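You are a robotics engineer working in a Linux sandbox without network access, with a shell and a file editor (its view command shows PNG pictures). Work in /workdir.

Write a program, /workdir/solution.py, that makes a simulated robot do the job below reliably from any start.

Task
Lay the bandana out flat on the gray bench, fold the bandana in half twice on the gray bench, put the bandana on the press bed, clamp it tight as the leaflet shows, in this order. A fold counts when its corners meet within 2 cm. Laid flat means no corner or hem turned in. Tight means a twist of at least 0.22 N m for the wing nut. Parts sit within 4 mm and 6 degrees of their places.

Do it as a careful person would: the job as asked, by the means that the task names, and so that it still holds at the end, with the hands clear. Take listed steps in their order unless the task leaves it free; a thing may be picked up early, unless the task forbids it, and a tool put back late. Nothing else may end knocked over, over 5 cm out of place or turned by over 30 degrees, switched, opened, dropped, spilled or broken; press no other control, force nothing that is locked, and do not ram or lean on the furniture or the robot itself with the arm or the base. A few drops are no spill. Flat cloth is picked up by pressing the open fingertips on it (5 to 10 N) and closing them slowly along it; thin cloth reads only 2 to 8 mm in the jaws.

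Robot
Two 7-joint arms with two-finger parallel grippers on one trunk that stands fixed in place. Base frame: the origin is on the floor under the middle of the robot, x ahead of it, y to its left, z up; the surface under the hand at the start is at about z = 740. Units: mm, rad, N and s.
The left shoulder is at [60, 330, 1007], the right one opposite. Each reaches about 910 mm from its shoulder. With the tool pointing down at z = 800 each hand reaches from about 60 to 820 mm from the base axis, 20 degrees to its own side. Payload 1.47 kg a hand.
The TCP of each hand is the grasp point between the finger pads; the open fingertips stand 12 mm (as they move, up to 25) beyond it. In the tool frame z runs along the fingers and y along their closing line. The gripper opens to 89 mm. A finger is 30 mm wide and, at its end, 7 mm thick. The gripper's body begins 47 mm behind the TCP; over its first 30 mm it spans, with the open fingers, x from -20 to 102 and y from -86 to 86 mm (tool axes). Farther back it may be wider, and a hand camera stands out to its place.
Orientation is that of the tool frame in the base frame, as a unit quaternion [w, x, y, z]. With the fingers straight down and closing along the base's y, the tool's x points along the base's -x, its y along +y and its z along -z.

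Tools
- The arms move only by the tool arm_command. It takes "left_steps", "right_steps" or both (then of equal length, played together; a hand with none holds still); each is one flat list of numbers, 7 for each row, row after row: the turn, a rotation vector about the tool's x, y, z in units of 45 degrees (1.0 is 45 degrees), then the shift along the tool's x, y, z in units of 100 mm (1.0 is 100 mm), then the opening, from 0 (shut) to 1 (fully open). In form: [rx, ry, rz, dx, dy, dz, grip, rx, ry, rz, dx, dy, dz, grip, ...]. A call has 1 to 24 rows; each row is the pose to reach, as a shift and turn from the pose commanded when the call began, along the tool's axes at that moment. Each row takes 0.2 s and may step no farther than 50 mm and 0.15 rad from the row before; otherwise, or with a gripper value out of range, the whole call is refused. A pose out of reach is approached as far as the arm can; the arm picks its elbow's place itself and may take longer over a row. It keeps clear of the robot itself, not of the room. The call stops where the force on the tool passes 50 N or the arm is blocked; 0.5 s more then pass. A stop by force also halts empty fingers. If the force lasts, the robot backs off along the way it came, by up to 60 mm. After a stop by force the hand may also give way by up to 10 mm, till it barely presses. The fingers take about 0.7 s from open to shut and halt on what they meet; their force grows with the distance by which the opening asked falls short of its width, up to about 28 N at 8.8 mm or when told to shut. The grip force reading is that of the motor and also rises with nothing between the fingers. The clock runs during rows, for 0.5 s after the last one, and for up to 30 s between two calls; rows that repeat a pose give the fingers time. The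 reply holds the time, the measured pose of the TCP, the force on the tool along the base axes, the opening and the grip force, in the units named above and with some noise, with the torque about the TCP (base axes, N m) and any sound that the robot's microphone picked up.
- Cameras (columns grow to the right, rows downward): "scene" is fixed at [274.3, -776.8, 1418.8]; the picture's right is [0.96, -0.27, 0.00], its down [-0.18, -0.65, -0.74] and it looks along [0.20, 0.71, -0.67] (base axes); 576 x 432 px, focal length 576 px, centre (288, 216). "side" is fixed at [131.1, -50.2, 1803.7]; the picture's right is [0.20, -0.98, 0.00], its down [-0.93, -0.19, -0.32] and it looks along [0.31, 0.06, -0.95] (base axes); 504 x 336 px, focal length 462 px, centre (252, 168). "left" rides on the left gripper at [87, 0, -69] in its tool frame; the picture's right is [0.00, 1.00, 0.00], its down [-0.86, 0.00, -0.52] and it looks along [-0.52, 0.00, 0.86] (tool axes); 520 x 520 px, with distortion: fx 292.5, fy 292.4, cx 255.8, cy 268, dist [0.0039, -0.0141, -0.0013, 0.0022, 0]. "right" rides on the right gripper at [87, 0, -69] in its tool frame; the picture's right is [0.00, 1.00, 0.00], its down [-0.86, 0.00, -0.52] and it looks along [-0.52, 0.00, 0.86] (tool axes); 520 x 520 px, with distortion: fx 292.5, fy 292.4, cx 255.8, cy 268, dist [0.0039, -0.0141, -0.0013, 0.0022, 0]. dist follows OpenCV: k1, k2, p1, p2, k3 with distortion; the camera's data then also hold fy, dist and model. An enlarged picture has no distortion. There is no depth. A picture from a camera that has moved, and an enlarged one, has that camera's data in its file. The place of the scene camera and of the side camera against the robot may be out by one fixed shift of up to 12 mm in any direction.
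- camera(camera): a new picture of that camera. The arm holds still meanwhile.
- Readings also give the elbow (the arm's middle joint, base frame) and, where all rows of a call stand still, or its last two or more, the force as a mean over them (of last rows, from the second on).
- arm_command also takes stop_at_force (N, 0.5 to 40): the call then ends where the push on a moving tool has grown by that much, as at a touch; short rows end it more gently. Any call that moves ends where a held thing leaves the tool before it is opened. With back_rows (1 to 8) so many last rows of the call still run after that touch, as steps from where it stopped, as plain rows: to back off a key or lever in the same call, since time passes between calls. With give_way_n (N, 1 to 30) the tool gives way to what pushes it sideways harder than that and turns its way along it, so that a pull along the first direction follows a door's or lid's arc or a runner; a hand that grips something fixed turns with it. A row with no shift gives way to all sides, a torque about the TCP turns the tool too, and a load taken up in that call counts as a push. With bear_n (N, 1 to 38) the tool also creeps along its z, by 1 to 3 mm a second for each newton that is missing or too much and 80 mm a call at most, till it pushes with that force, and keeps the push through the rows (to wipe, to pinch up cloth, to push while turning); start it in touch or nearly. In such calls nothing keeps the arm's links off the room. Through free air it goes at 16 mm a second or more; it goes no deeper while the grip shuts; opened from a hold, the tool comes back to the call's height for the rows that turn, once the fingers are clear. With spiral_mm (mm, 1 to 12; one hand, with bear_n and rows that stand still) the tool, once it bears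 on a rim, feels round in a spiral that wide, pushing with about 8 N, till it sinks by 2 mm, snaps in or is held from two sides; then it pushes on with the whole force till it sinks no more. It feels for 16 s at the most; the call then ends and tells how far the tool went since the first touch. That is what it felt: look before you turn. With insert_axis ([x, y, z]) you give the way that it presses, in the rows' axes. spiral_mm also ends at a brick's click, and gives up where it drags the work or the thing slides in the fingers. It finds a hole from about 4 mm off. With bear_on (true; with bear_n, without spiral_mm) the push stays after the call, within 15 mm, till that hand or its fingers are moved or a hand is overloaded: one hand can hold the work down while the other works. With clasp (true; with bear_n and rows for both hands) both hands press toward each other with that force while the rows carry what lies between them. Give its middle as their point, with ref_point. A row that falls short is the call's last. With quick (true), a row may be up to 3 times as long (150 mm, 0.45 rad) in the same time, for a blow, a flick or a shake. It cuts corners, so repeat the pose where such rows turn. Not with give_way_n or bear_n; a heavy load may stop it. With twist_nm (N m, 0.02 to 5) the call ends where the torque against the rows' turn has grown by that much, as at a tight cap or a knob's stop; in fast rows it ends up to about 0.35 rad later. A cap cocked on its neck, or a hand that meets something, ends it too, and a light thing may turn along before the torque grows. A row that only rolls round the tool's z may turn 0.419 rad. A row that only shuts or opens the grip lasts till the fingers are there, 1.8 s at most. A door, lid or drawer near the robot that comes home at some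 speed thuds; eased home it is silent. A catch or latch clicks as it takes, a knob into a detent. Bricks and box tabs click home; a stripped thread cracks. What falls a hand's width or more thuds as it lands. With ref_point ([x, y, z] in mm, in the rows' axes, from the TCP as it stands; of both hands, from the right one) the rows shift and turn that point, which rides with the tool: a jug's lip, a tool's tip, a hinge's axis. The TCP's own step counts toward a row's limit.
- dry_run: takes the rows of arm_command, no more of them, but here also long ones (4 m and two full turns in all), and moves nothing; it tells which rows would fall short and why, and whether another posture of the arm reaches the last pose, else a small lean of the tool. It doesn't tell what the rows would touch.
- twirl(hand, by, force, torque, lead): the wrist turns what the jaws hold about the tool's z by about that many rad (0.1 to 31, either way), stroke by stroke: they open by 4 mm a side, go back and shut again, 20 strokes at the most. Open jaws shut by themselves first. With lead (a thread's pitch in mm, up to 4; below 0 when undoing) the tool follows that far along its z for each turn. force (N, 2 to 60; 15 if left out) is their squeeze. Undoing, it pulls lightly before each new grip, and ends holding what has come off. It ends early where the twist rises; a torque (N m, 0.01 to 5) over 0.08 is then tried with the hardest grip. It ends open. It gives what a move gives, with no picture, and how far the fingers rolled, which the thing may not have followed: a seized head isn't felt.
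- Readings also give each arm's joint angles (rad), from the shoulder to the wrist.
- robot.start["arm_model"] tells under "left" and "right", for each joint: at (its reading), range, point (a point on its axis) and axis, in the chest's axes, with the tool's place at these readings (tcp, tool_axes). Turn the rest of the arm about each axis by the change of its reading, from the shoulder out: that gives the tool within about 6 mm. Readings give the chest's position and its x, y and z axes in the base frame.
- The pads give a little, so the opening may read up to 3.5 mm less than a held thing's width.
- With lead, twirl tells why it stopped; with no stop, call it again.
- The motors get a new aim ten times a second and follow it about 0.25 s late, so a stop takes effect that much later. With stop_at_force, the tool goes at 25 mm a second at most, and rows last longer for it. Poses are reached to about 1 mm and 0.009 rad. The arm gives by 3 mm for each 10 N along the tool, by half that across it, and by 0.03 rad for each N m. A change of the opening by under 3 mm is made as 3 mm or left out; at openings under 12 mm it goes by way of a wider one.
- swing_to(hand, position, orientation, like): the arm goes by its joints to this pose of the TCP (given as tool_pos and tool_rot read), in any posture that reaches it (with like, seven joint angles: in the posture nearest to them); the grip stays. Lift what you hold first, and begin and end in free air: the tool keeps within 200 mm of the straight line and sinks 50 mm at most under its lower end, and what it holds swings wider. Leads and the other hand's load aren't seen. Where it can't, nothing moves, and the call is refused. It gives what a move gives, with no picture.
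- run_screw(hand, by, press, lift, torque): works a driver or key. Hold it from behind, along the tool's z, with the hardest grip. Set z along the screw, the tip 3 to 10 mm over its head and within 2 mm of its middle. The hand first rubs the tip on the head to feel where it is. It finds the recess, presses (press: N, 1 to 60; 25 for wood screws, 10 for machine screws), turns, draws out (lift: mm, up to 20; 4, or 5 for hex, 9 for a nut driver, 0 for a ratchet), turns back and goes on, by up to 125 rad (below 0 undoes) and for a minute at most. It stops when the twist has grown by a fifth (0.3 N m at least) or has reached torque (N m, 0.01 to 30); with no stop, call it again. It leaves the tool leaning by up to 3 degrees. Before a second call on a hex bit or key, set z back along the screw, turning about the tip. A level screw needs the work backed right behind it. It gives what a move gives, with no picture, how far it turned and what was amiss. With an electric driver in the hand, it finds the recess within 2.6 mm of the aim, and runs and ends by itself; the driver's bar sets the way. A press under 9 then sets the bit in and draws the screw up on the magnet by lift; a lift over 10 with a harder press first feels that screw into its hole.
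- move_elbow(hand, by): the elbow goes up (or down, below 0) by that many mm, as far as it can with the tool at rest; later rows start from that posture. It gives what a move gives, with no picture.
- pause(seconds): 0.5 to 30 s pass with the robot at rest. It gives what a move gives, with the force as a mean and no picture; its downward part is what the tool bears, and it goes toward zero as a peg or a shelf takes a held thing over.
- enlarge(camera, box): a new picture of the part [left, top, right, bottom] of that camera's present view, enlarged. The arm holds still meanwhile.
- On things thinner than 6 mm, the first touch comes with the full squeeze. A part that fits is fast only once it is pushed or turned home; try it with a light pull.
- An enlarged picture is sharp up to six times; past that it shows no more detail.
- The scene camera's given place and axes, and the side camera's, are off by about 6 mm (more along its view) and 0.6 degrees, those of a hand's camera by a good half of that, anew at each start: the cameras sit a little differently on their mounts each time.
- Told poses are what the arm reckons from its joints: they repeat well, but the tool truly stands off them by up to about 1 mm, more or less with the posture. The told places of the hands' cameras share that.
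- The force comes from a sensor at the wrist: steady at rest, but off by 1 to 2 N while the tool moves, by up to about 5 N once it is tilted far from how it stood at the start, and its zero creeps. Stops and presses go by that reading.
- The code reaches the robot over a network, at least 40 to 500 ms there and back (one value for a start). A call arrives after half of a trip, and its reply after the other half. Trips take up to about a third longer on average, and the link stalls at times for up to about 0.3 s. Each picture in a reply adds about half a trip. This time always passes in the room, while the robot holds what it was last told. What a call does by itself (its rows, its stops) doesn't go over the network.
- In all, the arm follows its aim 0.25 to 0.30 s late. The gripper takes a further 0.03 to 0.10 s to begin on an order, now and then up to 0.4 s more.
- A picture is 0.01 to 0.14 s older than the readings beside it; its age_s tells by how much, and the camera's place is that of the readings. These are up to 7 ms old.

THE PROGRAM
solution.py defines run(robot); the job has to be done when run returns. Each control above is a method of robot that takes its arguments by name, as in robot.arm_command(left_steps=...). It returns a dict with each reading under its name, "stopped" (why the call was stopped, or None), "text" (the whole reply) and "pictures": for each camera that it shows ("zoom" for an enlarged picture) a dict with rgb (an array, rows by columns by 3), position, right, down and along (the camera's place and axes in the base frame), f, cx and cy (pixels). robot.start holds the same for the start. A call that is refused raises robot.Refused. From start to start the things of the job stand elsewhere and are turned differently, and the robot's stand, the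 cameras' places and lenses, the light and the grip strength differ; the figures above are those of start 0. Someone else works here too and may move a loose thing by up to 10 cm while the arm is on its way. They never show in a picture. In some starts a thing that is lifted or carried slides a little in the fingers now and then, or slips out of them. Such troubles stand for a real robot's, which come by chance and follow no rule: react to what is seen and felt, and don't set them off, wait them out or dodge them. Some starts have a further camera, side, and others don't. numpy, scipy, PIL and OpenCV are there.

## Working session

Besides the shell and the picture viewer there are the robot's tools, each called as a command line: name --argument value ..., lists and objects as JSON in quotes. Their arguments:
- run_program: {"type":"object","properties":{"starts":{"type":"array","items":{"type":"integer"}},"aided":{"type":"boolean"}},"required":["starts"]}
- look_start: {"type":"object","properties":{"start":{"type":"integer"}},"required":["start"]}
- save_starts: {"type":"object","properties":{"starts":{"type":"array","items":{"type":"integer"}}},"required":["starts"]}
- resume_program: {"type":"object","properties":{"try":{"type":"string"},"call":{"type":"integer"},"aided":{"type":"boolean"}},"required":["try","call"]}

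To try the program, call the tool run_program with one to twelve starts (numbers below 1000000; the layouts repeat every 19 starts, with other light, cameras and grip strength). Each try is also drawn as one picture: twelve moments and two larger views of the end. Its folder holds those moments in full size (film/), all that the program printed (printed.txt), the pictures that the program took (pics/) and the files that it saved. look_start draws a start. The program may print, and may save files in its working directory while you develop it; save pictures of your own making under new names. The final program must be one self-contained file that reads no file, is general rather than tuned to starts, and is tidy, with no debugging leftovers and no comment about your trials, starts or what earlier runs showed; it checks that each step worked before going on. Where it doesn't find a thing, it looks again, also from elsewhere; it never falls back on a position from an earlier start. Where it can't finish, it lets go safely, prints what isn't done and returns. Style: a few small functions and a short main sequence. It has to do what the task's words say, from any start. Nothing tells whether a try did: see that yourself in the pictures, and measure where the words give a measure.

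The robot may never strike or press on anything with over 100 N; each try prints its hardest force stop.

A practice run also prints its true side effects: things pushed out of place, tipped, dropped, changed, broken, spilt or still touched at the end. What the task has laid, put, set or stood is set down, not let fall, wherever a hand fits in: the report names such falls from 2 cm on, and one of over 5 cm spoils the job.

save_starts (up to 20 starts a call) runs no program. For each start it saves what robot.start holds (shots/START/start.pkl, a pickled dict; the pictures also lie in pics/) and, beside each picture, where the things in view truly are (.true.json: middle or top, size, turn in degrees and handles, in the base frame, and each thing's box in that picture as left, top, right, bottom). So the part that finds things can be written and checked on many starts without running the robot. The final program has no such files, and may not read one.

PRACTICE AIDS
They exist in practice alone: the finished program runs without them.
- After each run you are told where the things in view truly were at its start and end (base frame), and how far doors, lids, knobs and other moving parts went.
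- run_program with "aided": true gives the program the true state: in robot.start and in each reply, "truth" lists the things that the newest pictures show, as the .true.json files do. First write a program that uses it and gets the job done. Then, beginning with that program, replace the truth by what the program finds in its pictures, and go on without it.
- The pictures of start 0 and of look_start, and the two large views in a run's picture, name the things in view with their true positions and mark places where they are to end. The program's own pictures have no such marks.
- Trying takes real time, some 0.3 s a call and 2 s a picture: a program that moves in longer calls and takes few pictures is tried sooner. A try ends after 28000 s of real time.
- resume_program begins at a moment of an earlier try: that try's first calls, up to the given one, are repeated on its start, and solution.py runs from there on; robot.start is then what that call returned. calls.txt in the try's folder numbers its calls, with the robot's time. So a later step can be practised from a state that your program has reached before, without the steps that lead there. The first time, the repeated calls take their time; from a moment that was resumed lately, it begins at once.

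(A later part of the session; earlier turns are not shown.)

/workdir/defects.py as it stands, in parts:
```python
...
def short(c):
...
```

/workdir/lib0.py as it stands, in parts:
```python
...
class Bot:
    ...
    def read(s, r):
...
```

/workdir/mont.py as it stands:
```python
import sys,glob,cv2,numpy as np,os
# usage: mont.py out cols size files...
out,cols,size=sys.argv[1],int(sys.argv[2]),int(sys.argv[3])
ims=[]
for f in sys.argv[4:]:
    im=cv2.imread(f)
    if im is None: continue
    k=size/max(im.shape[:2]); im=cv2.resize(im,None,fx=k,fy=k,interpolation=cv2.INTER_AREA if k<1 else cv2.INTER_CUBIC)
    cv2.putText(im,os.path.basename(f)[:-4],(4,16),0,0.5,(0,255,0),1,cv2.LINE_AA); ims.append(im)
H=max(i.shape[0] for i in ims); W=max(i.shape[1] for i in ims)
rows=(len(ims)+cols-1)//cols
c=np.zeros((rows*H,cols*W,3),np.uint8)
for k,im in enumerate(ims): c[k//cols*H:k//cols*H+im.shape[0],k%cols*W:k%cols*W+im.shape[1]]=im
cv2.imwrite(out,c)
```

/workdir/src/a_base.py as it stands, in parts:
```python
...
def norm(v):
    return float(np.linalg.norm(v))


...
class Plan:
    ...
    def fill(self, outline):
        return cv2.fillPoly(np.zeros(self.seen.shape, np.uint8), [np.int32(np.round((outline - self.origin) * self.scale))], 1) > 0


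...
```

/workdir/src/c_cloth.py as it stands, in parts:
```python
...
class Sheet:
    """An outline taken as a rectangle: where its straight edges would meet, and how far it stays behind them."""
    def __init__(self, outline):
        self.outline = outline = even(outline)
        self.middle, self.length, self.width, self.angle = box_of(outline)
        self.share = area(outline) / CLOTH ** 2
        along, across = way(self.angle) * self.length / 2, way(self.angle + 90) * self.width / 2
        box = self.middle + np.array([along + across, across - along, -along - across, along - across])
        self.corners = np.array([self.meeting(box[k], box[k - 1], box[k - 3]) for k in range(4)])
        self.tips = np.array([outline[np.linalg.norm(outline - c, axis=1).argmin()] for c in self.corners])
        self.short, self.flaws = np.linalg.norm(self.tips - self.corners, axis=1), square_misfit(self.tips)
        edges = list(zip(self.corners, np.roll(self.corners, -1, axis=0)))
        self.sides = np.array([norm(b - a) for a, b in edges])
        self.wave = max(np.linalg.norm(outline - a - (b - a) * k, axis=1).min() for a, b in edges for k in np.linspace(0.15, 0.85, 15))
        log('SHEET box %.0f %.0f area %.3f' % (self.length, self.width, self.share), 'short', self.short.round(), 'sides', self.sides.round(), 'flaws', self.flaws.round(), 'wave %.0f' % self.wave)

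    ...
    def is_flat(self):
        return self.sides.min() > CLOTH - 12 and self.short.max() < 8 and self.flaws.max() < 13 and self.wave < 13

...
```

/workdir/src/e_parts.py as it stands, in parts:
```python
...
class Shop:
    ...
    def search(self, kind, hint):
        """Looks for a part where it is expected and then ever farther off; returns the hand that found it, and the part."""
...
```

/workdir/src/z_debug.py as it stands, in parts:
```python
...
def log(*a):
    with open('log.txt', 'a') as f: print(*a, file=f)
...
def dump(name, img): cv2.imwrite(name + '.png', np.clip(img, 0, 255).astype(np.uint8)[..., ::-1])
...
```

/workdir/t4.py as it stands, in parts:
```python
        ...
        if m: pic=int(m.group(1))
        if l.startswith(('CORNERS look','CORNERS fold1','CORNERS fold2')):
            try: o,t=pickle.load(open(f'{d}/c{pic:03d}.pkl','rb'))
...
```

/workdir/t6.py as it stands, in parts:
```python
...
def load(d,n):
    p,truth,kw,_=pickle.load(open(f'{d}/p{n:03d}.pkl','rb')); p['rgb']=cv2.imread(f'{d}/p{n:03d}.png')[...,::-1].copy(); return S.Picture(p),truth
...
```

View /workdir/v/a.png

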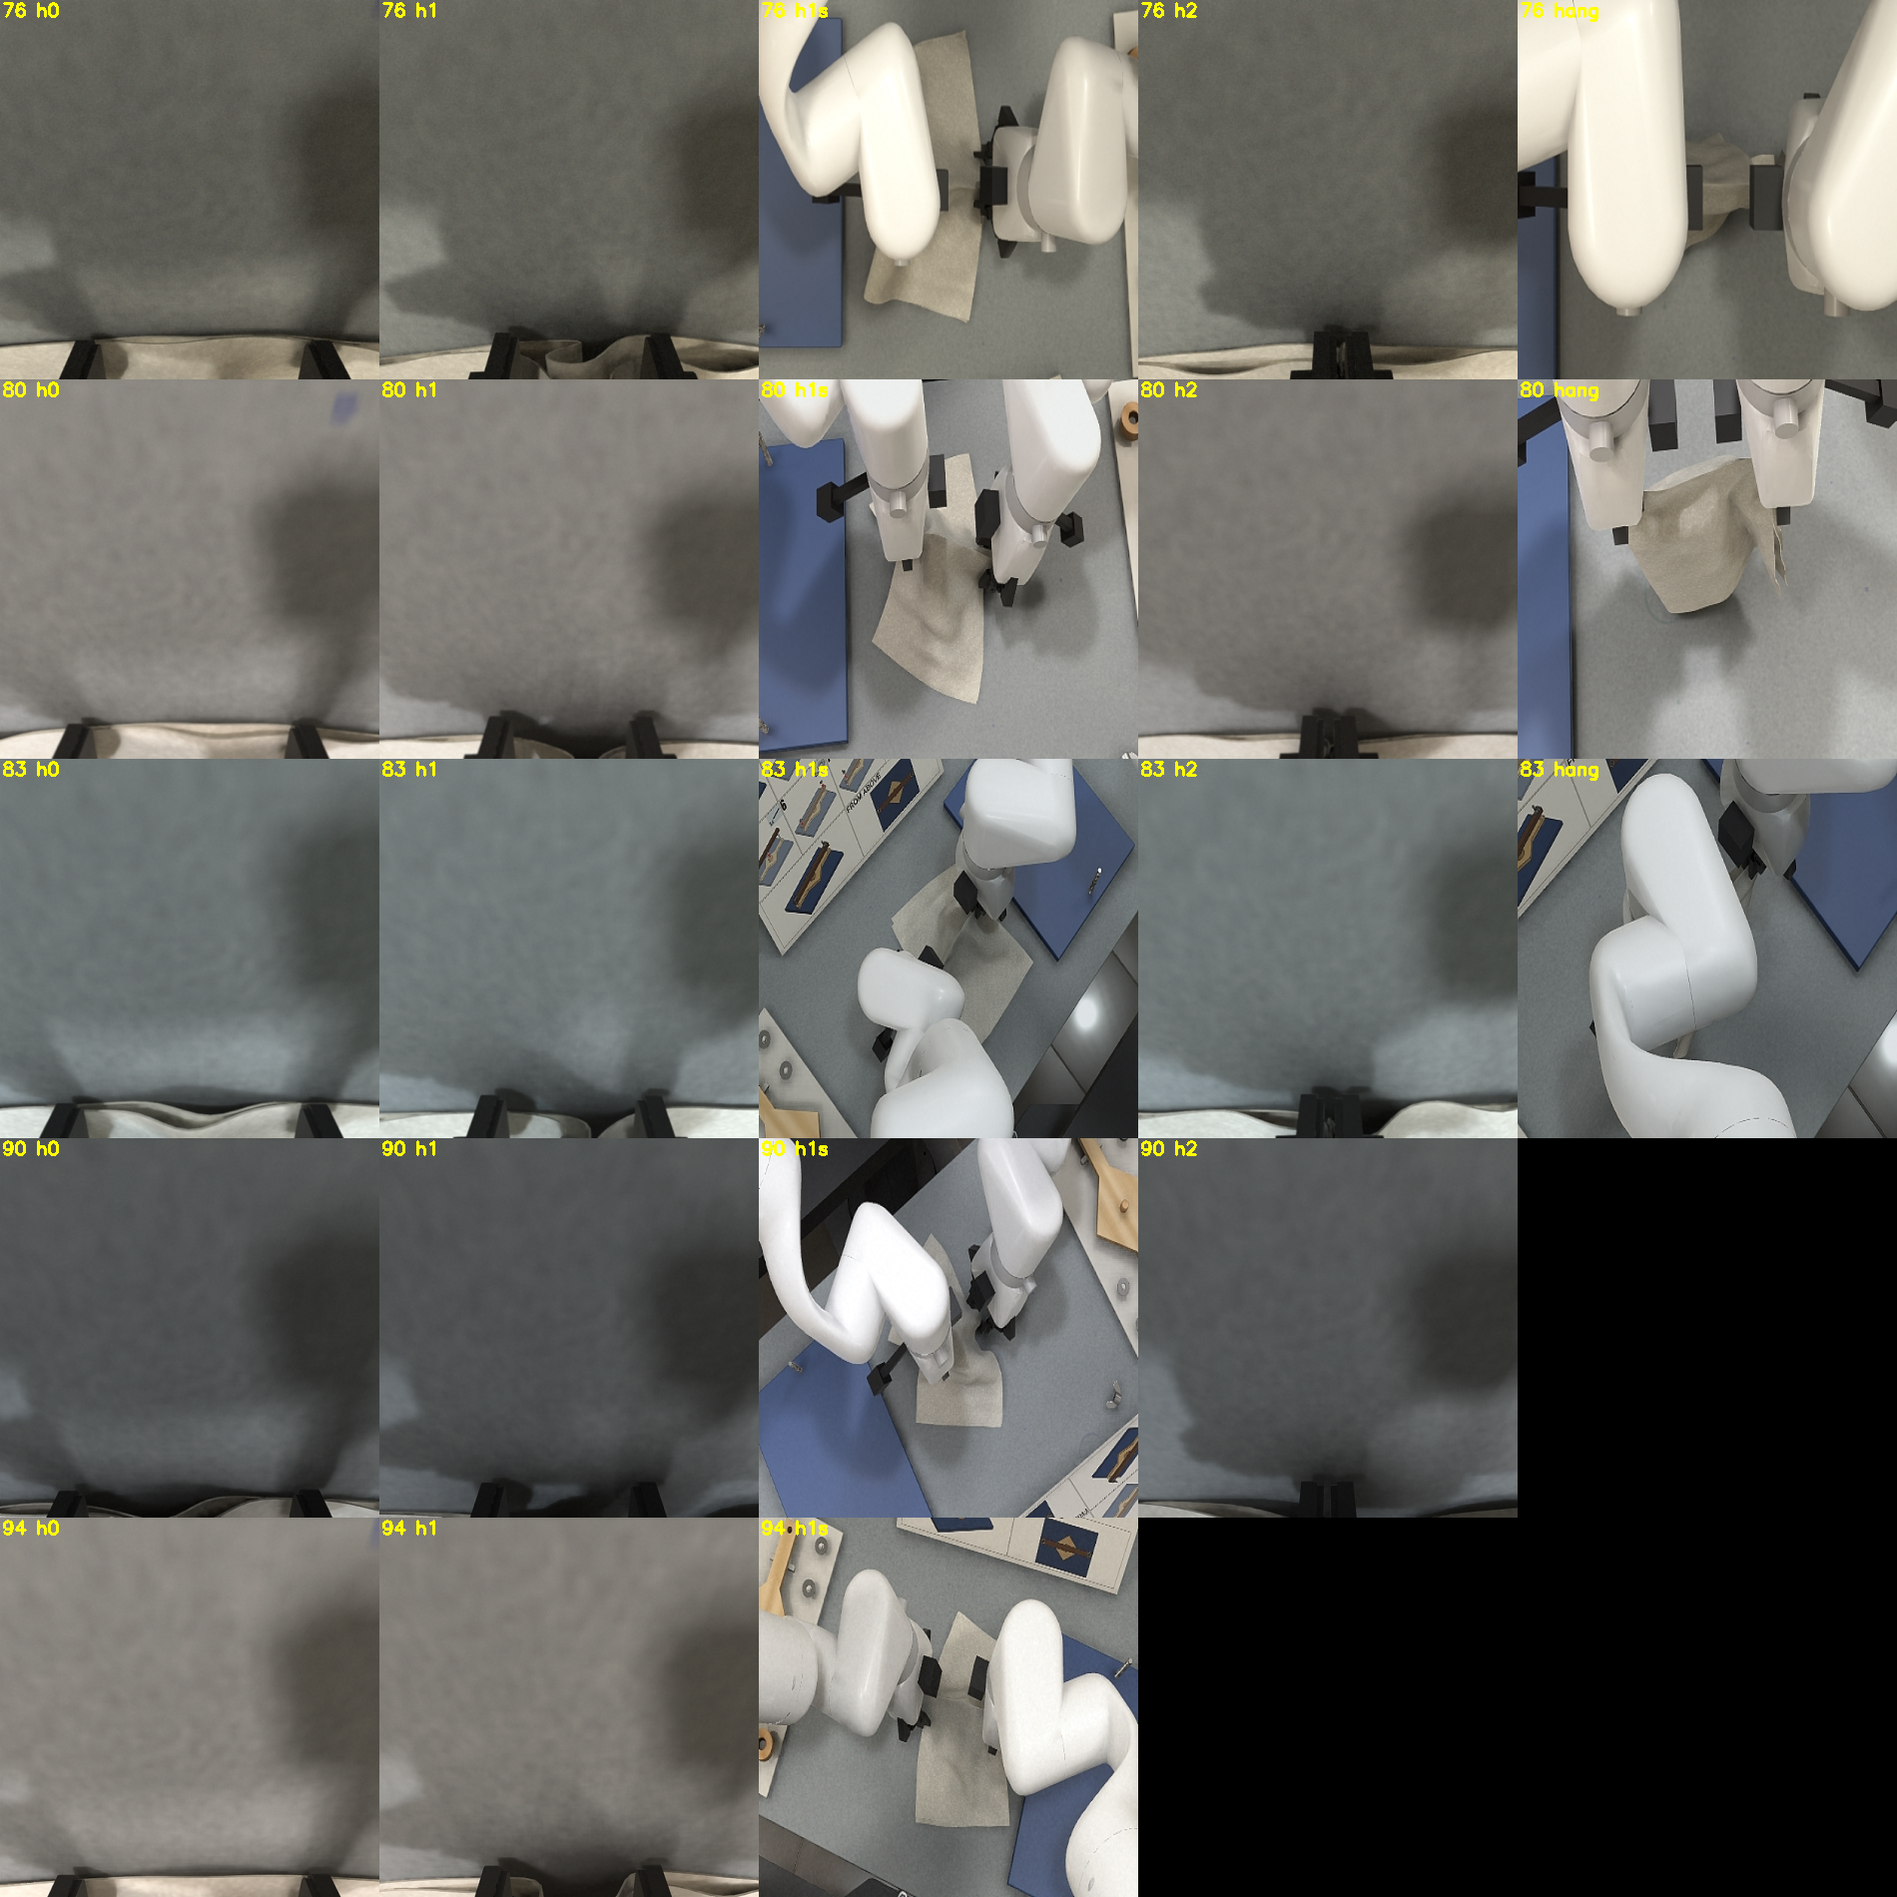

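```bash
cd /workdir && for n in 78 81 88 89 94; do echo "== $n"; grep -h '^SHEET\|^CORNERS\|^STROKE\|^LAID\|^span\|^free' runs/041_start$n/log.txt | sed -e 's/CORNERS look//' -e 's/ d01.*top/ top/' | cut -c1-130 | awk '/^STROKE/{print "   PLOUGH";next} /^span/{next} /^LAID/{printf "%s -> ",$0;next} /^SHEET/{printf "%s ",$0;next} {print}' | tail -n +4 | sed -e 's/SHEET box//' -e 's/\. / /g' -e 's/\.\]/]/g' -e 's/  */ /g'; done
```

```text
== 78
LAID False -1 192 -> 334 122 area 0.262 short [26 19 10 1] sides [313 46 326 60] flaws [131 50 296 152] wave 47 [[260, 79, 766], [325, 237, 772], [426, 312, 741], [287, 227, 741]] top 787 open 0.28 [334 174 752]
LAID False 1 331 -> 398 198 area 0.402 short [147 107 41 1] sides [398 195 430 187] flaws [218 145 112 39] wave 127 [[574, -10, 750], [512, 76, 741], [604, 324, 756], [445, 80, 741]] top 783 open 0.41 [576 96 746]
LAID False -1 281 -> 328 328 area 0.891 short [ 8 11 1 11] sides [283 321 319 296] flaws [42 29 3 28] wave 16 [[595, -84, 741], [608, 241, 752], [308, 266, 755], [291, -5, 741]] top 768 open 0.89 [451 105 743]
LAID False 1 265 -> 335 335 area 0.986 short [10 1 15 1] sides [330 331 328 316] flaws [24 7 9 10] wave 7 [[658, 288, 741], [351, 277, 752], [336, -46, 745], [654, -28, 741]] top 752 open 0.97 [503 120 741]
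 PLOUGH
 336 335 area 0.988 short [ 1 1 15 1] sides [330 330 328 315] flaws [ 8 5 17 12] wave 6 [[658, 288, 741], [343, 284, 750], [336, -46, 745], [654, -28, 741]] top 751 open 0.97 [503 120 741]
LAID False -1 298 -> 338 335 area 1.008 short [ 1 2 14 4] sides [335 325 333 325] flaws [ 4 4 18 7] wave 6 [[595, 308, 741], [268, 295, 749], [278, -37, 741], [591, -8, 741]] top 749 open 0.99 [436 137 741]
 PLOUGH
 337 336 area 1.012 short [ 1 1 14 3] sides [333 328 332 326] flaws [ 3 4 15 7] wave 5 [[598, 305, 741], [270, 295, 750], [278, -37, 742], [593, -13, 741]] top 750 open 1.00 [439 134 741]
LAID False -1 297 -> 336 335 area 1.003 short [ 5 1 2 13] sides [332 334 329 321] flaws [ 8 2 6 21] wave 3 [[293, 291, 741], [274, -38, 750], [607, -52, 741], [600, 267, 741]] top 752 open 0.99 [445 121 741]
== 81
LAID False 1 300 -> 422 206 area 0.536 short [33 17 49 31] sides [272 44 439 292] flaws [ 60 61 294 51] wave 51 [[530, 349, 741], [441, 233, 752], [556, -76, 741], [429, 32, 741]] top 770 open 0.51 [551 134 744]
LAID False -1 283 -> 324 306 area 0.851 short [5 6 1 2] sides [307 270 321 281] flaws [39 56 20 22] wave 21 [[275, 289, 744], [521, 257, 745], [500, -51, 741], [262, -24, 756]] top 770 open 0.80 [413 113 745]
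LAID False 1 305 -> 346 301 area 0.895 short [1 1 6 9] sides [332 275 344 302] flaws [15 11 52 25] wave 5 [[348, 290, 741], [616, 276, 747], [594, -33, 741], [355, -42, 745]] top 763 open 0.86 [509 124 743]
LAID False -1 307 -> 342 328 area 0.984 short [ 4 2 1 19] sides [338 291 341 321] flaws [13 6 37 18] wave 16 [[263, 289, 741], [564, 271, 741], [530, -36, 741], [255, -39, 741]] top 758 open 0.94 [421 124 743]
LAID False -1 297 -> 340 326 area 0.943 short [ 6 3 3 27] sides [339 299 329 327] flaws [ 9 15 23 29] wave 14 [[256, 287, 741], [548, 248, 744], [518, -40, 741], [251, -38, 741]] top 762 open 0.90 [416 124 742]
LAID False 1 269 -> 340 337 area 0.966 short [6 4 1 8] sides [336 294 324 339] flaws [ 1 5 41 6] wave 7 [[312, -15, 741], [330, 314, 741], [644, 243, 741], [643, -21, 741]] top 760 open 0.92 [480 142 742]
== 88
LAID False 1 396 -> 442 208 area 0.423 short [156 141 12 0] sides [442 177 443 206] flaws [121 60 295 104] wave 132 [[453, -67, 810], [359, 167, 741], [660, 295, 741], [381, 143, 741]] top 810 open 0.42 [491 111 745]
LAID False -1 288 -> 475 226 area 0.506 short [161 159 4 0] sides [475 221 475 219] flaws [108 49 305 88] wave 137 [[642, -63, 755], [325, -29, 741], [335, 296, 742], [366, -24, 742]] top 758 open 0.50 [440 69 743]
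LAID False 1 280 -> 337 336 area 0.964 short [ 1 5 8 18] sides [335 311 315 336] flaws [ 2 16 18 36] wave 5 [[726, 255, 743], [697, -24, 741], [362, -10, 746], [437, 303, 757]] top 761 open 0.92 [548 141 742]
 PLOUGH
 337 336 area 0.973 short [3 0 6 7] sides [334 336 312 315] flaws [10 4 30 14] wave 5 [[726, 259, 743], [696, -24, 741], [361, -8, 746], [418, 316, 759]] top 760 open 0.93 [547 143 742]
LAID False -1 302 -> 338 335 area 1.000 short [3 1 3 1] sides [323 324 335 317] flaws [18 8 5 4] wave 6 [[653, 311, 744], [670, -14, 741], [352, -37, 750], [337, 282, 757]] top 757 open 0.96 [497 137 742]
LAID False 1 295 -> 344 338 area 1.026 short [6 9 1 7] sides [333 335 337 337] flaws [ 4 11 2 5] wave 8 [[690, 287, 742], [690, -34, 741], [355, -43, 748], [370, 282, 760]] top 760 open 0.98 [520 124 741]
LAID False 1 304 -> 339 336 area 1.015 short [3 7 7 0] sides [333 324 335 330] flaws [ 4 13 4 2] wave 3 [[355, 298, 745], [683, 293, 741], [678, -32, 746], [362, -24, 759]] top 759 open 0.97 [517 129 742]
== 89
LAID False 1 286 -> 320 311 area 0.697 short [ 1 111 24 8] sides [288 307 316 310] flaws [ 37 135 41 10] wave 83 [[651, -141, 752], [566, -106, 741], [344, 69, 742], [625, 150, 741]] top 777 open 0.67 [562 -4 747]
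LAID False -1 270 -> 335 311 area 0.864 short [ 4 2 16 1] sides [287 305 309 308] flaws [53 19 24 20] wave 28 [[645, 228, 753], [626, -82, 741], [338, -107, 741], [352, 158, 747]] top 766 open 0.84 [485 60 743]
LAID False 1 250 -> 340 339 area 1.007 short [13 14 0 7] sides [320 338 340 322] flaws [26 12 6 10] wave 3 [[661, 159, 769], [699, -129, 741], [365, -162, 741], [364, 155, 765]] top 769 open 0.96 [522 17 742]
LAID False -1 297 -> 341 334 area 1.000 short [ 1 0 15 17] sides [332 326 329 315] flaws [ 5 8 13 28] wave 5 [[622, 174, 770], [637, -104, 741], [327, -134, 741], [313, 186, 757]] top 770 open 0.96 [480 38 742]
 PLOUGH
 339 336 area 0.992 short [ 0 1 16 4] sides [335 333 318 316] flaws [ 7 5 24 12] wave 5 [[641, 216, 756], [647, -85, 740], [333, -127, 741], [327, 198, 757]] top 757 open 0.95 [490 49 742]
LAID False -1 300 -> 340 331 area 0.967 short [ 7 11 0 16] sides [323 324 336 294] flaws [12 4 10 42] wave 11 [[322, 189, 744], [607, 187, 740], [639, -132, 742], [311, -125, 741]] top 755 open 0.93 [470 30 742]
LAID True -1 305 -> 351 203 area 0.588 short [18 3 3 10] sides [365 174 321 204] flaws [ 81 151 27 63] wave 12 CORNERS over [[568, -146, 741], [590, 157, 752], [469, 196, 742], [477, -136, 745]] top 764 open 0.57 [465 18 744]
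 PLOUGH
 PLOUGH
 346 231 area 0.654 short [14 0 1 0] sides [350 206 312 234] flaws [ 61 116 24 46] wave 8 [[606, -175, 741], [625, 132, 751], [497, 166, 742], [512, -161, 743]] top 757 open 0.64 [490 -12 742]
== 94
LAID False -1 331 -> 335 326 area 0.732 short [ 1 119 1 18] sides [329 309 282 321] flaws [ 24 129 41 25] wave 103 [[275, 203, 744], [556, 72, 741], [469, -144, 741], [381, -101, 741]] top 771 open 0.71 [386 -7 744]
LAID False 1 262 -> 337 334 area 0.924 short [ 3 3 14 3] sides [335 335 291 298] flaws [13 5 17 43] wave 14 [[588, 176, 746], [597, -124, 741], [285, -161, 741], [289, 170, 741]] top 766 open 0.89 [444 11 743]
LAID False -1 304 -> 342 335 area 1.030 short [ 2 2 13 2] sides [336 329 334 328] flaws [ 3 1 16 2] wave 4 [[586, 198, 746], [570, -121, 741], [256, -137, 741], [256, 193, 741]] top 750 open 0.98 [421 29 741]
 PLOUGH
 342 339 area 1.042 short [ 2 2 12 2] sides [338 333 336 330] flaws [ 2 2 12 2] wave 4 [[588, 198, 746], [574, -122, 741], [256, -138, 741], [256, 193, 741]] top 749 open 0.99 [422 28 741]
LAID False -1 307 -> 341 336 area 1.032 short [ 5 2 3 13] sides [335 331 338 325] flaws [ 2 1 2 19] wave 4 [[259, 186, 744], [570, 174, 741], [588, -143, 741], [257, -141, 741]] top 748 open 1.00 [423 24 741]
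 PLOUGH
 342 341 area 1.045 short [ 4 2 3 15] sides [337 333 340 334] flaws [ 1 1 1 11] wave 5 [[288, 219, 744], [605, 211, 741], [622, -109, 741], [291, -111, 741]] top 747 open 0.99 [455 57 741]
LAID False 1 303 -> 340 337 area 1.037 short [2 4 7 2] sides [336 334 340 333] flaws [1 3 1 1] wave 1 [[281, -144, 744], [278, 189, 741], [609, 188, 741], [610, -140, 741]] top 750 open 0.98 [443 22 741]
 344 172 area 0.527 short [ 2 4 1 16] sides [341 169 337 170] flaws [ 21 75 95 159] wave 2 CORNERS fold1 [[264, 62, 741], [264, 65, 741], [601, 64, 741], [598, 60, 741]] top 757 open 0.49 [431 -14 742]
CORNERS h1s [[290, 2, 741], [296, 5, 741], [564, 11, 741], [563, 8, 741]] top 853 open 0.34 [431 -46 769]
```

```bash
cd /workdir && python3 mont.py v/a.png 4 500 runs/041_start78/c{104,112,125,134}.png runs/041_start81/c{088,101,114,128}.png runs/041_start89/c{083,096,104,119}.png runs/041_start94/c{082,090,105,113}.png
```

```text
(no output)
```

View /workdir/v/a.png

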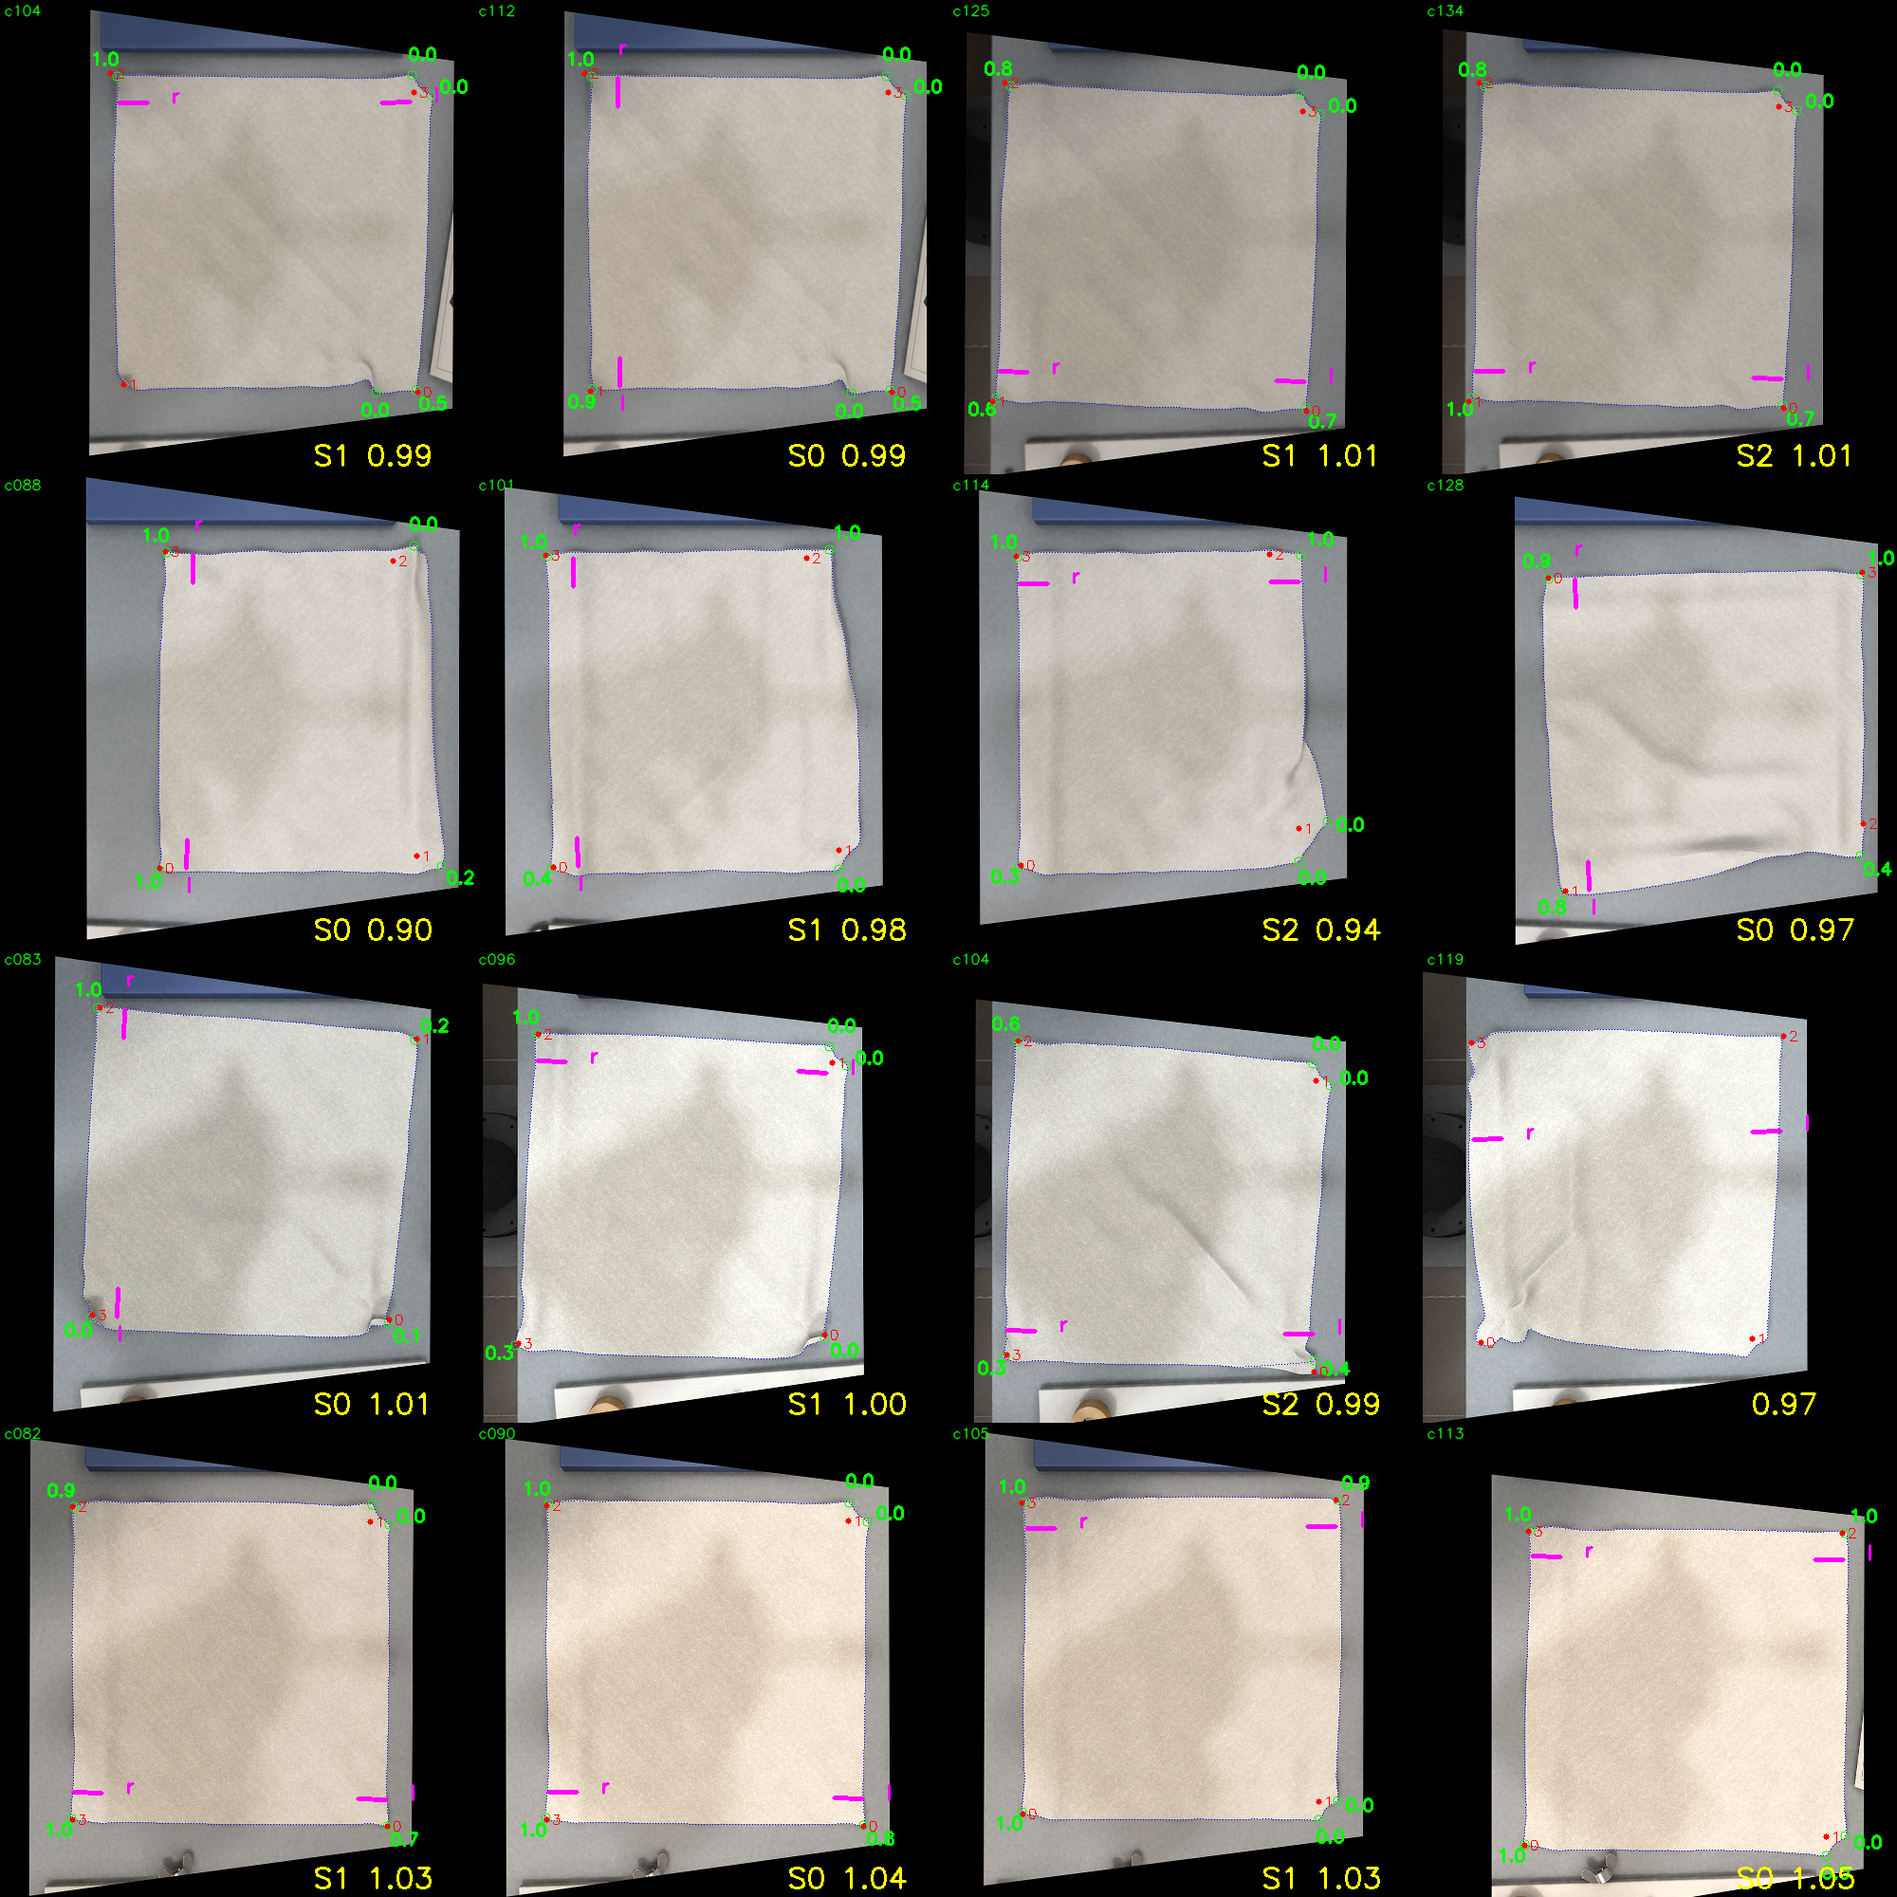

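```bash
cd /workdir && cat > trans.py <<'E'
import glob,re,sys,pickle,ast,numpy as np,collections,os
src=''.join(open('src/'+f).read() for f in ('a_base.py','c_cloth.py'))
G={'log':lambda *a:None}; exec(src,G); Sheet=G['Sheet']
np.set_printoptions(precision=0,suppress=True,linewidth=200)
def rounds(d):
    out=[]; acts=[]; n=0; pinches=[]
    for l in open(d+'/log.txt'):
        m=re.match(r'(\d+) ',l)
        if m: n=int(m[1])
        if l.startswith('LAID'): acts.append(l.split()[1:])
        if l.startswith('STROKE'): acts.append(['P',[float(v) for v in re.search(r'\[(.*?)\]',l)[1].split()][:2]])
        if l.startswith('TROUBLE'): acts.append(['T'])
        m=re.match(r'CORNERS (look|over) (\[\[.*?\]\])',l)
        if m and os.path.exists(d+'/c%03d.pkl'%n):
            o,t=pickle.load(open(d+'/c%03d.pkl'%n,'rb'))[:2]
            try: s=Sheet(o)
            except Exception: continue
            c=np.array(t[0]['own_corners'])
            dist=np.linalg.norm(c[:,None,:2]-s.corners[None],axis=2); j=dist.argmin(1)
            up=np.cross(c[1,:2]-c[0,:2],c[3,:2]-c[0,:2])>0
            out.append(dict(n=n,acts=acts,s=s,c=c,e=dist.min(1),short=s.short[j],flaw=s.flaws[j],up=up,ok=len(set(j))==4 and s.share>0.8,open=t[0]['lies_open'],d=d)); acts=[]
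    return out
def state(r,k):
    if not r['ok']: return 'mess'
    e=r['e'][k]
    if e<13: return 'ok'
    return ('under' if r['c'][k,2]<743.5 else 'top')+('' if e<32 else '+')+('H' if r['short'][k]<8 else '')
R=[rounds(d) for d in sorted(sum((glob.glob('runs/%s_*'%b) for b in sys.argv[1:]),[]))]
pickle.dump([[{k:v for k,v in r.items() if k!='s'}|dict(share=r['s'].share,flat=r['s'].is_flat(),wave=r['s'].wave,sides=r['s'].sides) for r in rs] for rs in R],open('rounds.pkl','wb'))
T=collections.defaultdict(collections.Counter)
for rs in R:
    for a,b in zip(rs,rs[1:]):
        if len(b['acts'])!=1 or not a['ok']: continue
        act=b['acts'][0]
        for k in range(4):
            if act[0]=='P':
                if np.linalg.norm(a['c'][:,:2]-act[1],axis=1).argmin()==k: T[(state(a,k),'plough')][state(b,k)]+=1
            elif act[0] in('False','True'):
                sg=int(act[1]); held=k in np.argsort(-sg*b['c'][:,0])[:2]
                T[(state(a,k),('held' if held else 'trail')+('+' if sg>0 else '-')+('flip' if a['up']!=b['up'] else ''))][state(b,k)]+=1
for k in sorted(T): print(k,sum(T[k].values()),dict(T[k].most_common()))
E
python3 trans.py 037 038 039 040 041 2>&1 | grep -v Warn
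```

```text
  up=np.cross(c[1,:2]-c[0,:2],c[3,:2]-c[0,:2])>0
('ok', 'held+') 44 {'ok': 42, 'top': 1, 'underH': 1}
('ok', 'held+flip') 2 {'mess': 2}
('ok', 'held-') 46 {'ok': 42, 'underH': 3, 'under': 1}
('ok', 'held-flip') 4 {'mess': 4}
('ok', 'plough') 1 {'ok': 1}
('ok', 'trail+') 43 {'ok': 40, 'mess': 2, 'top': 1}
('ok', 'trail+flip') 1 {'mess': 1}
('ok', 'trail-') 26 {'ok': 20, 'underH': 3, 'under+H': 2, 'under': 1}
('ok', 'trail-flip') 2 {'mess': 2}
('top', 'held-') 1 {'ok': 1}
('top', 'plough') 2 {'ok': 2}
('top', 'trail+') 3 {'ok': 2, 'topH': 1}
('top', 'trail-') 3 {'ok': 1, 'top': 1, 'top+': 1}
('top+', 'plough') 2 {'ok': 2}
('top+', 'trail+') 2 {'top': 1, 'ok': 1}
('top+', 'trail-') 1 {'under': 1}
('top+H', 'held+') 2 {'ok': 1, 'top+': 1}
('top+H', 'trail+') 3 {'ok': 3}
('topH', 'held+') 3 {'under+H': 1, 'under+': 1, 'top': 1}
('topH', 'trail+') 2 {'underH': 1, 'top': 1}
('topH', 'trail-') 1 {'ok': 1}
('under', 'held+') 3 {'under+H': 1, 'under': 1, 'ok': 1}
('under', 'held-') 1 {'top+': 1}
('under', 'plough') 4 {'under': 4}
('under', 'trail+') 5 {'ok': 4, 'mess': 1}
('under', 'trail-') 6 {'under': 5, 'top+': 1}
('under', 'trail-flip') 1 {'mess': 1}
('under+', 'held+') 1 {'mess': 1}
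('under+', 'plough') 1 {'under+': 1}
('under+', 'trail+') 2 {'ok': 2}
('under+', 'trail+flip') 1 {'mess': 1}
('under+', 'trail-') 3 {'under+': 1, 'topH': 1, 'ok': 1}
('under+H', 'held+') 4 {'ok': 1, 'mess': 1, 'under+': 1, 'underH': 1}
('under+H', 'trail-') 3 {'topH': 1, 'ok': 1, 'underH': 1}
('under+H', 'trail-flip') 1 {'mess': 1}
('underH', 'held+') 7 {'mess': 2, 'ok': 2, 'under+': 1, 'underH': 1, 'under+H': 1}
('underH', 'trail+') 4 {'ok': 2, 'mess': 1, 'top': 1}
('underH', 'trail-') 5 {'underH': 2, 'ok': 2, 'under+H': 1}
```

```bash
cd /workdir && python3 - <<'E' 2>&1 | grep -v Warn
import glob,cv2,numpy as np,pickle
R=pickle.load(open('rounds.pkl','rb'))
S=150; rows=[]
for rs in R:
    if not rs or rs[0]['d'][5:] not in ('040_start57','040_start60','040_start75'): continue
    i=next(k for k,r in enumerate(rs) if ['T'] in r['acts']); ims=[]
    for r in rs[i:]:
        im=cv2.resize(cv2.imread(r['d']+'/c%03d.png'%r['n']),(S,S),interpolation=cv2.INTER_AREA)
        cv2.putText(im,' '.join(a[0][0]+(a[1] if a[0] in('True','False') else '') for a in r['acts']),(2,14),0,0.55,(0,255,255),2); ims.append(im)
    ims=(ims+[np.zeros((S,S,3),np.uint8)]*26)[:26]; rows+=[np.hstack(ims[:13]),np.hstack(ims[13:])]
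cv2.imwrite('v/a.png',np.vstack(rows))
G={'log':lambda *a:None}; exec(''.join(open('src/'+f).read() for f in ('a_base.py','c_cloth.py')),G)
out=[]
for rs in R:
    for r in rs:
        if not r['ok']: continue
        for k in range(4):
            if r['short'][k]>=8 and r['e'][k]>=13:
                data=pickle.load(open(r['d']+'/p%03d.pkl'%r['n'],'rb'))[0]; data['rgb']=cv2.imread(r['d']+'/p%03d.png'%r['n'])[...,::-1].copy()
                o=pickle.load(open(r['d']+'/c%03d.pkl'%r['n'],'rb'))[0]; s=G['Sheet'](o)
                plan=G['Plan'](G['Picture'](data),s.middle,260); j=np.linalg.norm(s.corners-r['c'][k,:2],axis=1).argmin()
                m=G['morph'](plan.fill(s.outline),cv2.MORPH_ERODE,9)&(np.linalg.norm(plan.grid-s.tips[j],axis=2)<s.short[j]+14)
                l=plan.light[m]
                if len(l)>20: out.append(('under' if r['c'][k,2]<743.5 else 'top',round(float(1-np.percentile(l,2)/np.percentile(l,90)),2),int(r['short'][k]),r['d'][5:]+'/%d'%r['n']))
for t in ('under','top'): print(t,sorted((o[1],o[2]) for o in out if o[0]==t))
E
```

```text
under [(0.03, 15), (0.03, 18), (0.03, 21), (0.04, 12), (0.04, 13), (0.04, 13), (0.04, 15), (0.04, 15), (0.04, 22), (0.05, 10), (0.05, 11), (0.05, 12), (0.05, 12), (0.05, 14), (0.05, 15), (0.06, 12), (0.06, 14), (0.06, 15), (0.06, 19), (0.06, 20), (0.06, 20), (0.06, 24), (0.06, 27), (0.07, 16), (0.07, 18), (0.07, 21), (0.08, 13), (0.08, 14), (0.08, 19), (0.09, 11), (0.09, 13), (0.09, 20), (0.09, 20), (0.1, 8), (0.1, 10), (0.1, 18), (0.1, 19), (0.1, 23), (0.1, 49), (0.11, 11), (0.11, 61), (0.12, 12), (0.13, 8), (0.13, 53), (0.14, 53), (0.15, 15), (0.16, 10), (0.16, 18), (0.17, 50), (0.18, 11), (0.18, 13), (0.18, 14), (0.18, 14), (0.18, 42), (0.19, 14), (0.2, 20), (0.22, 8), (0.28, 56), (0.36, 59)]
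top [(0.04, 9), (0.06, 9), (0.06, 26), (0.12, 13), (0.13, 8), (0.16, 8), (0.16, 16), (0.16, 23), (0.19, 10), (0.24, 16), (0.26, 8), (0.27, 8), (0.31, 17), (0.31, 18), (0.32, 20), (0.33, 18), (0.36, 13), (0.38, 12), (0.4, 12), (0.4, 13), (0.4, 15), (0.4, 17), (0.41, 16), (0.43, 8)]
```

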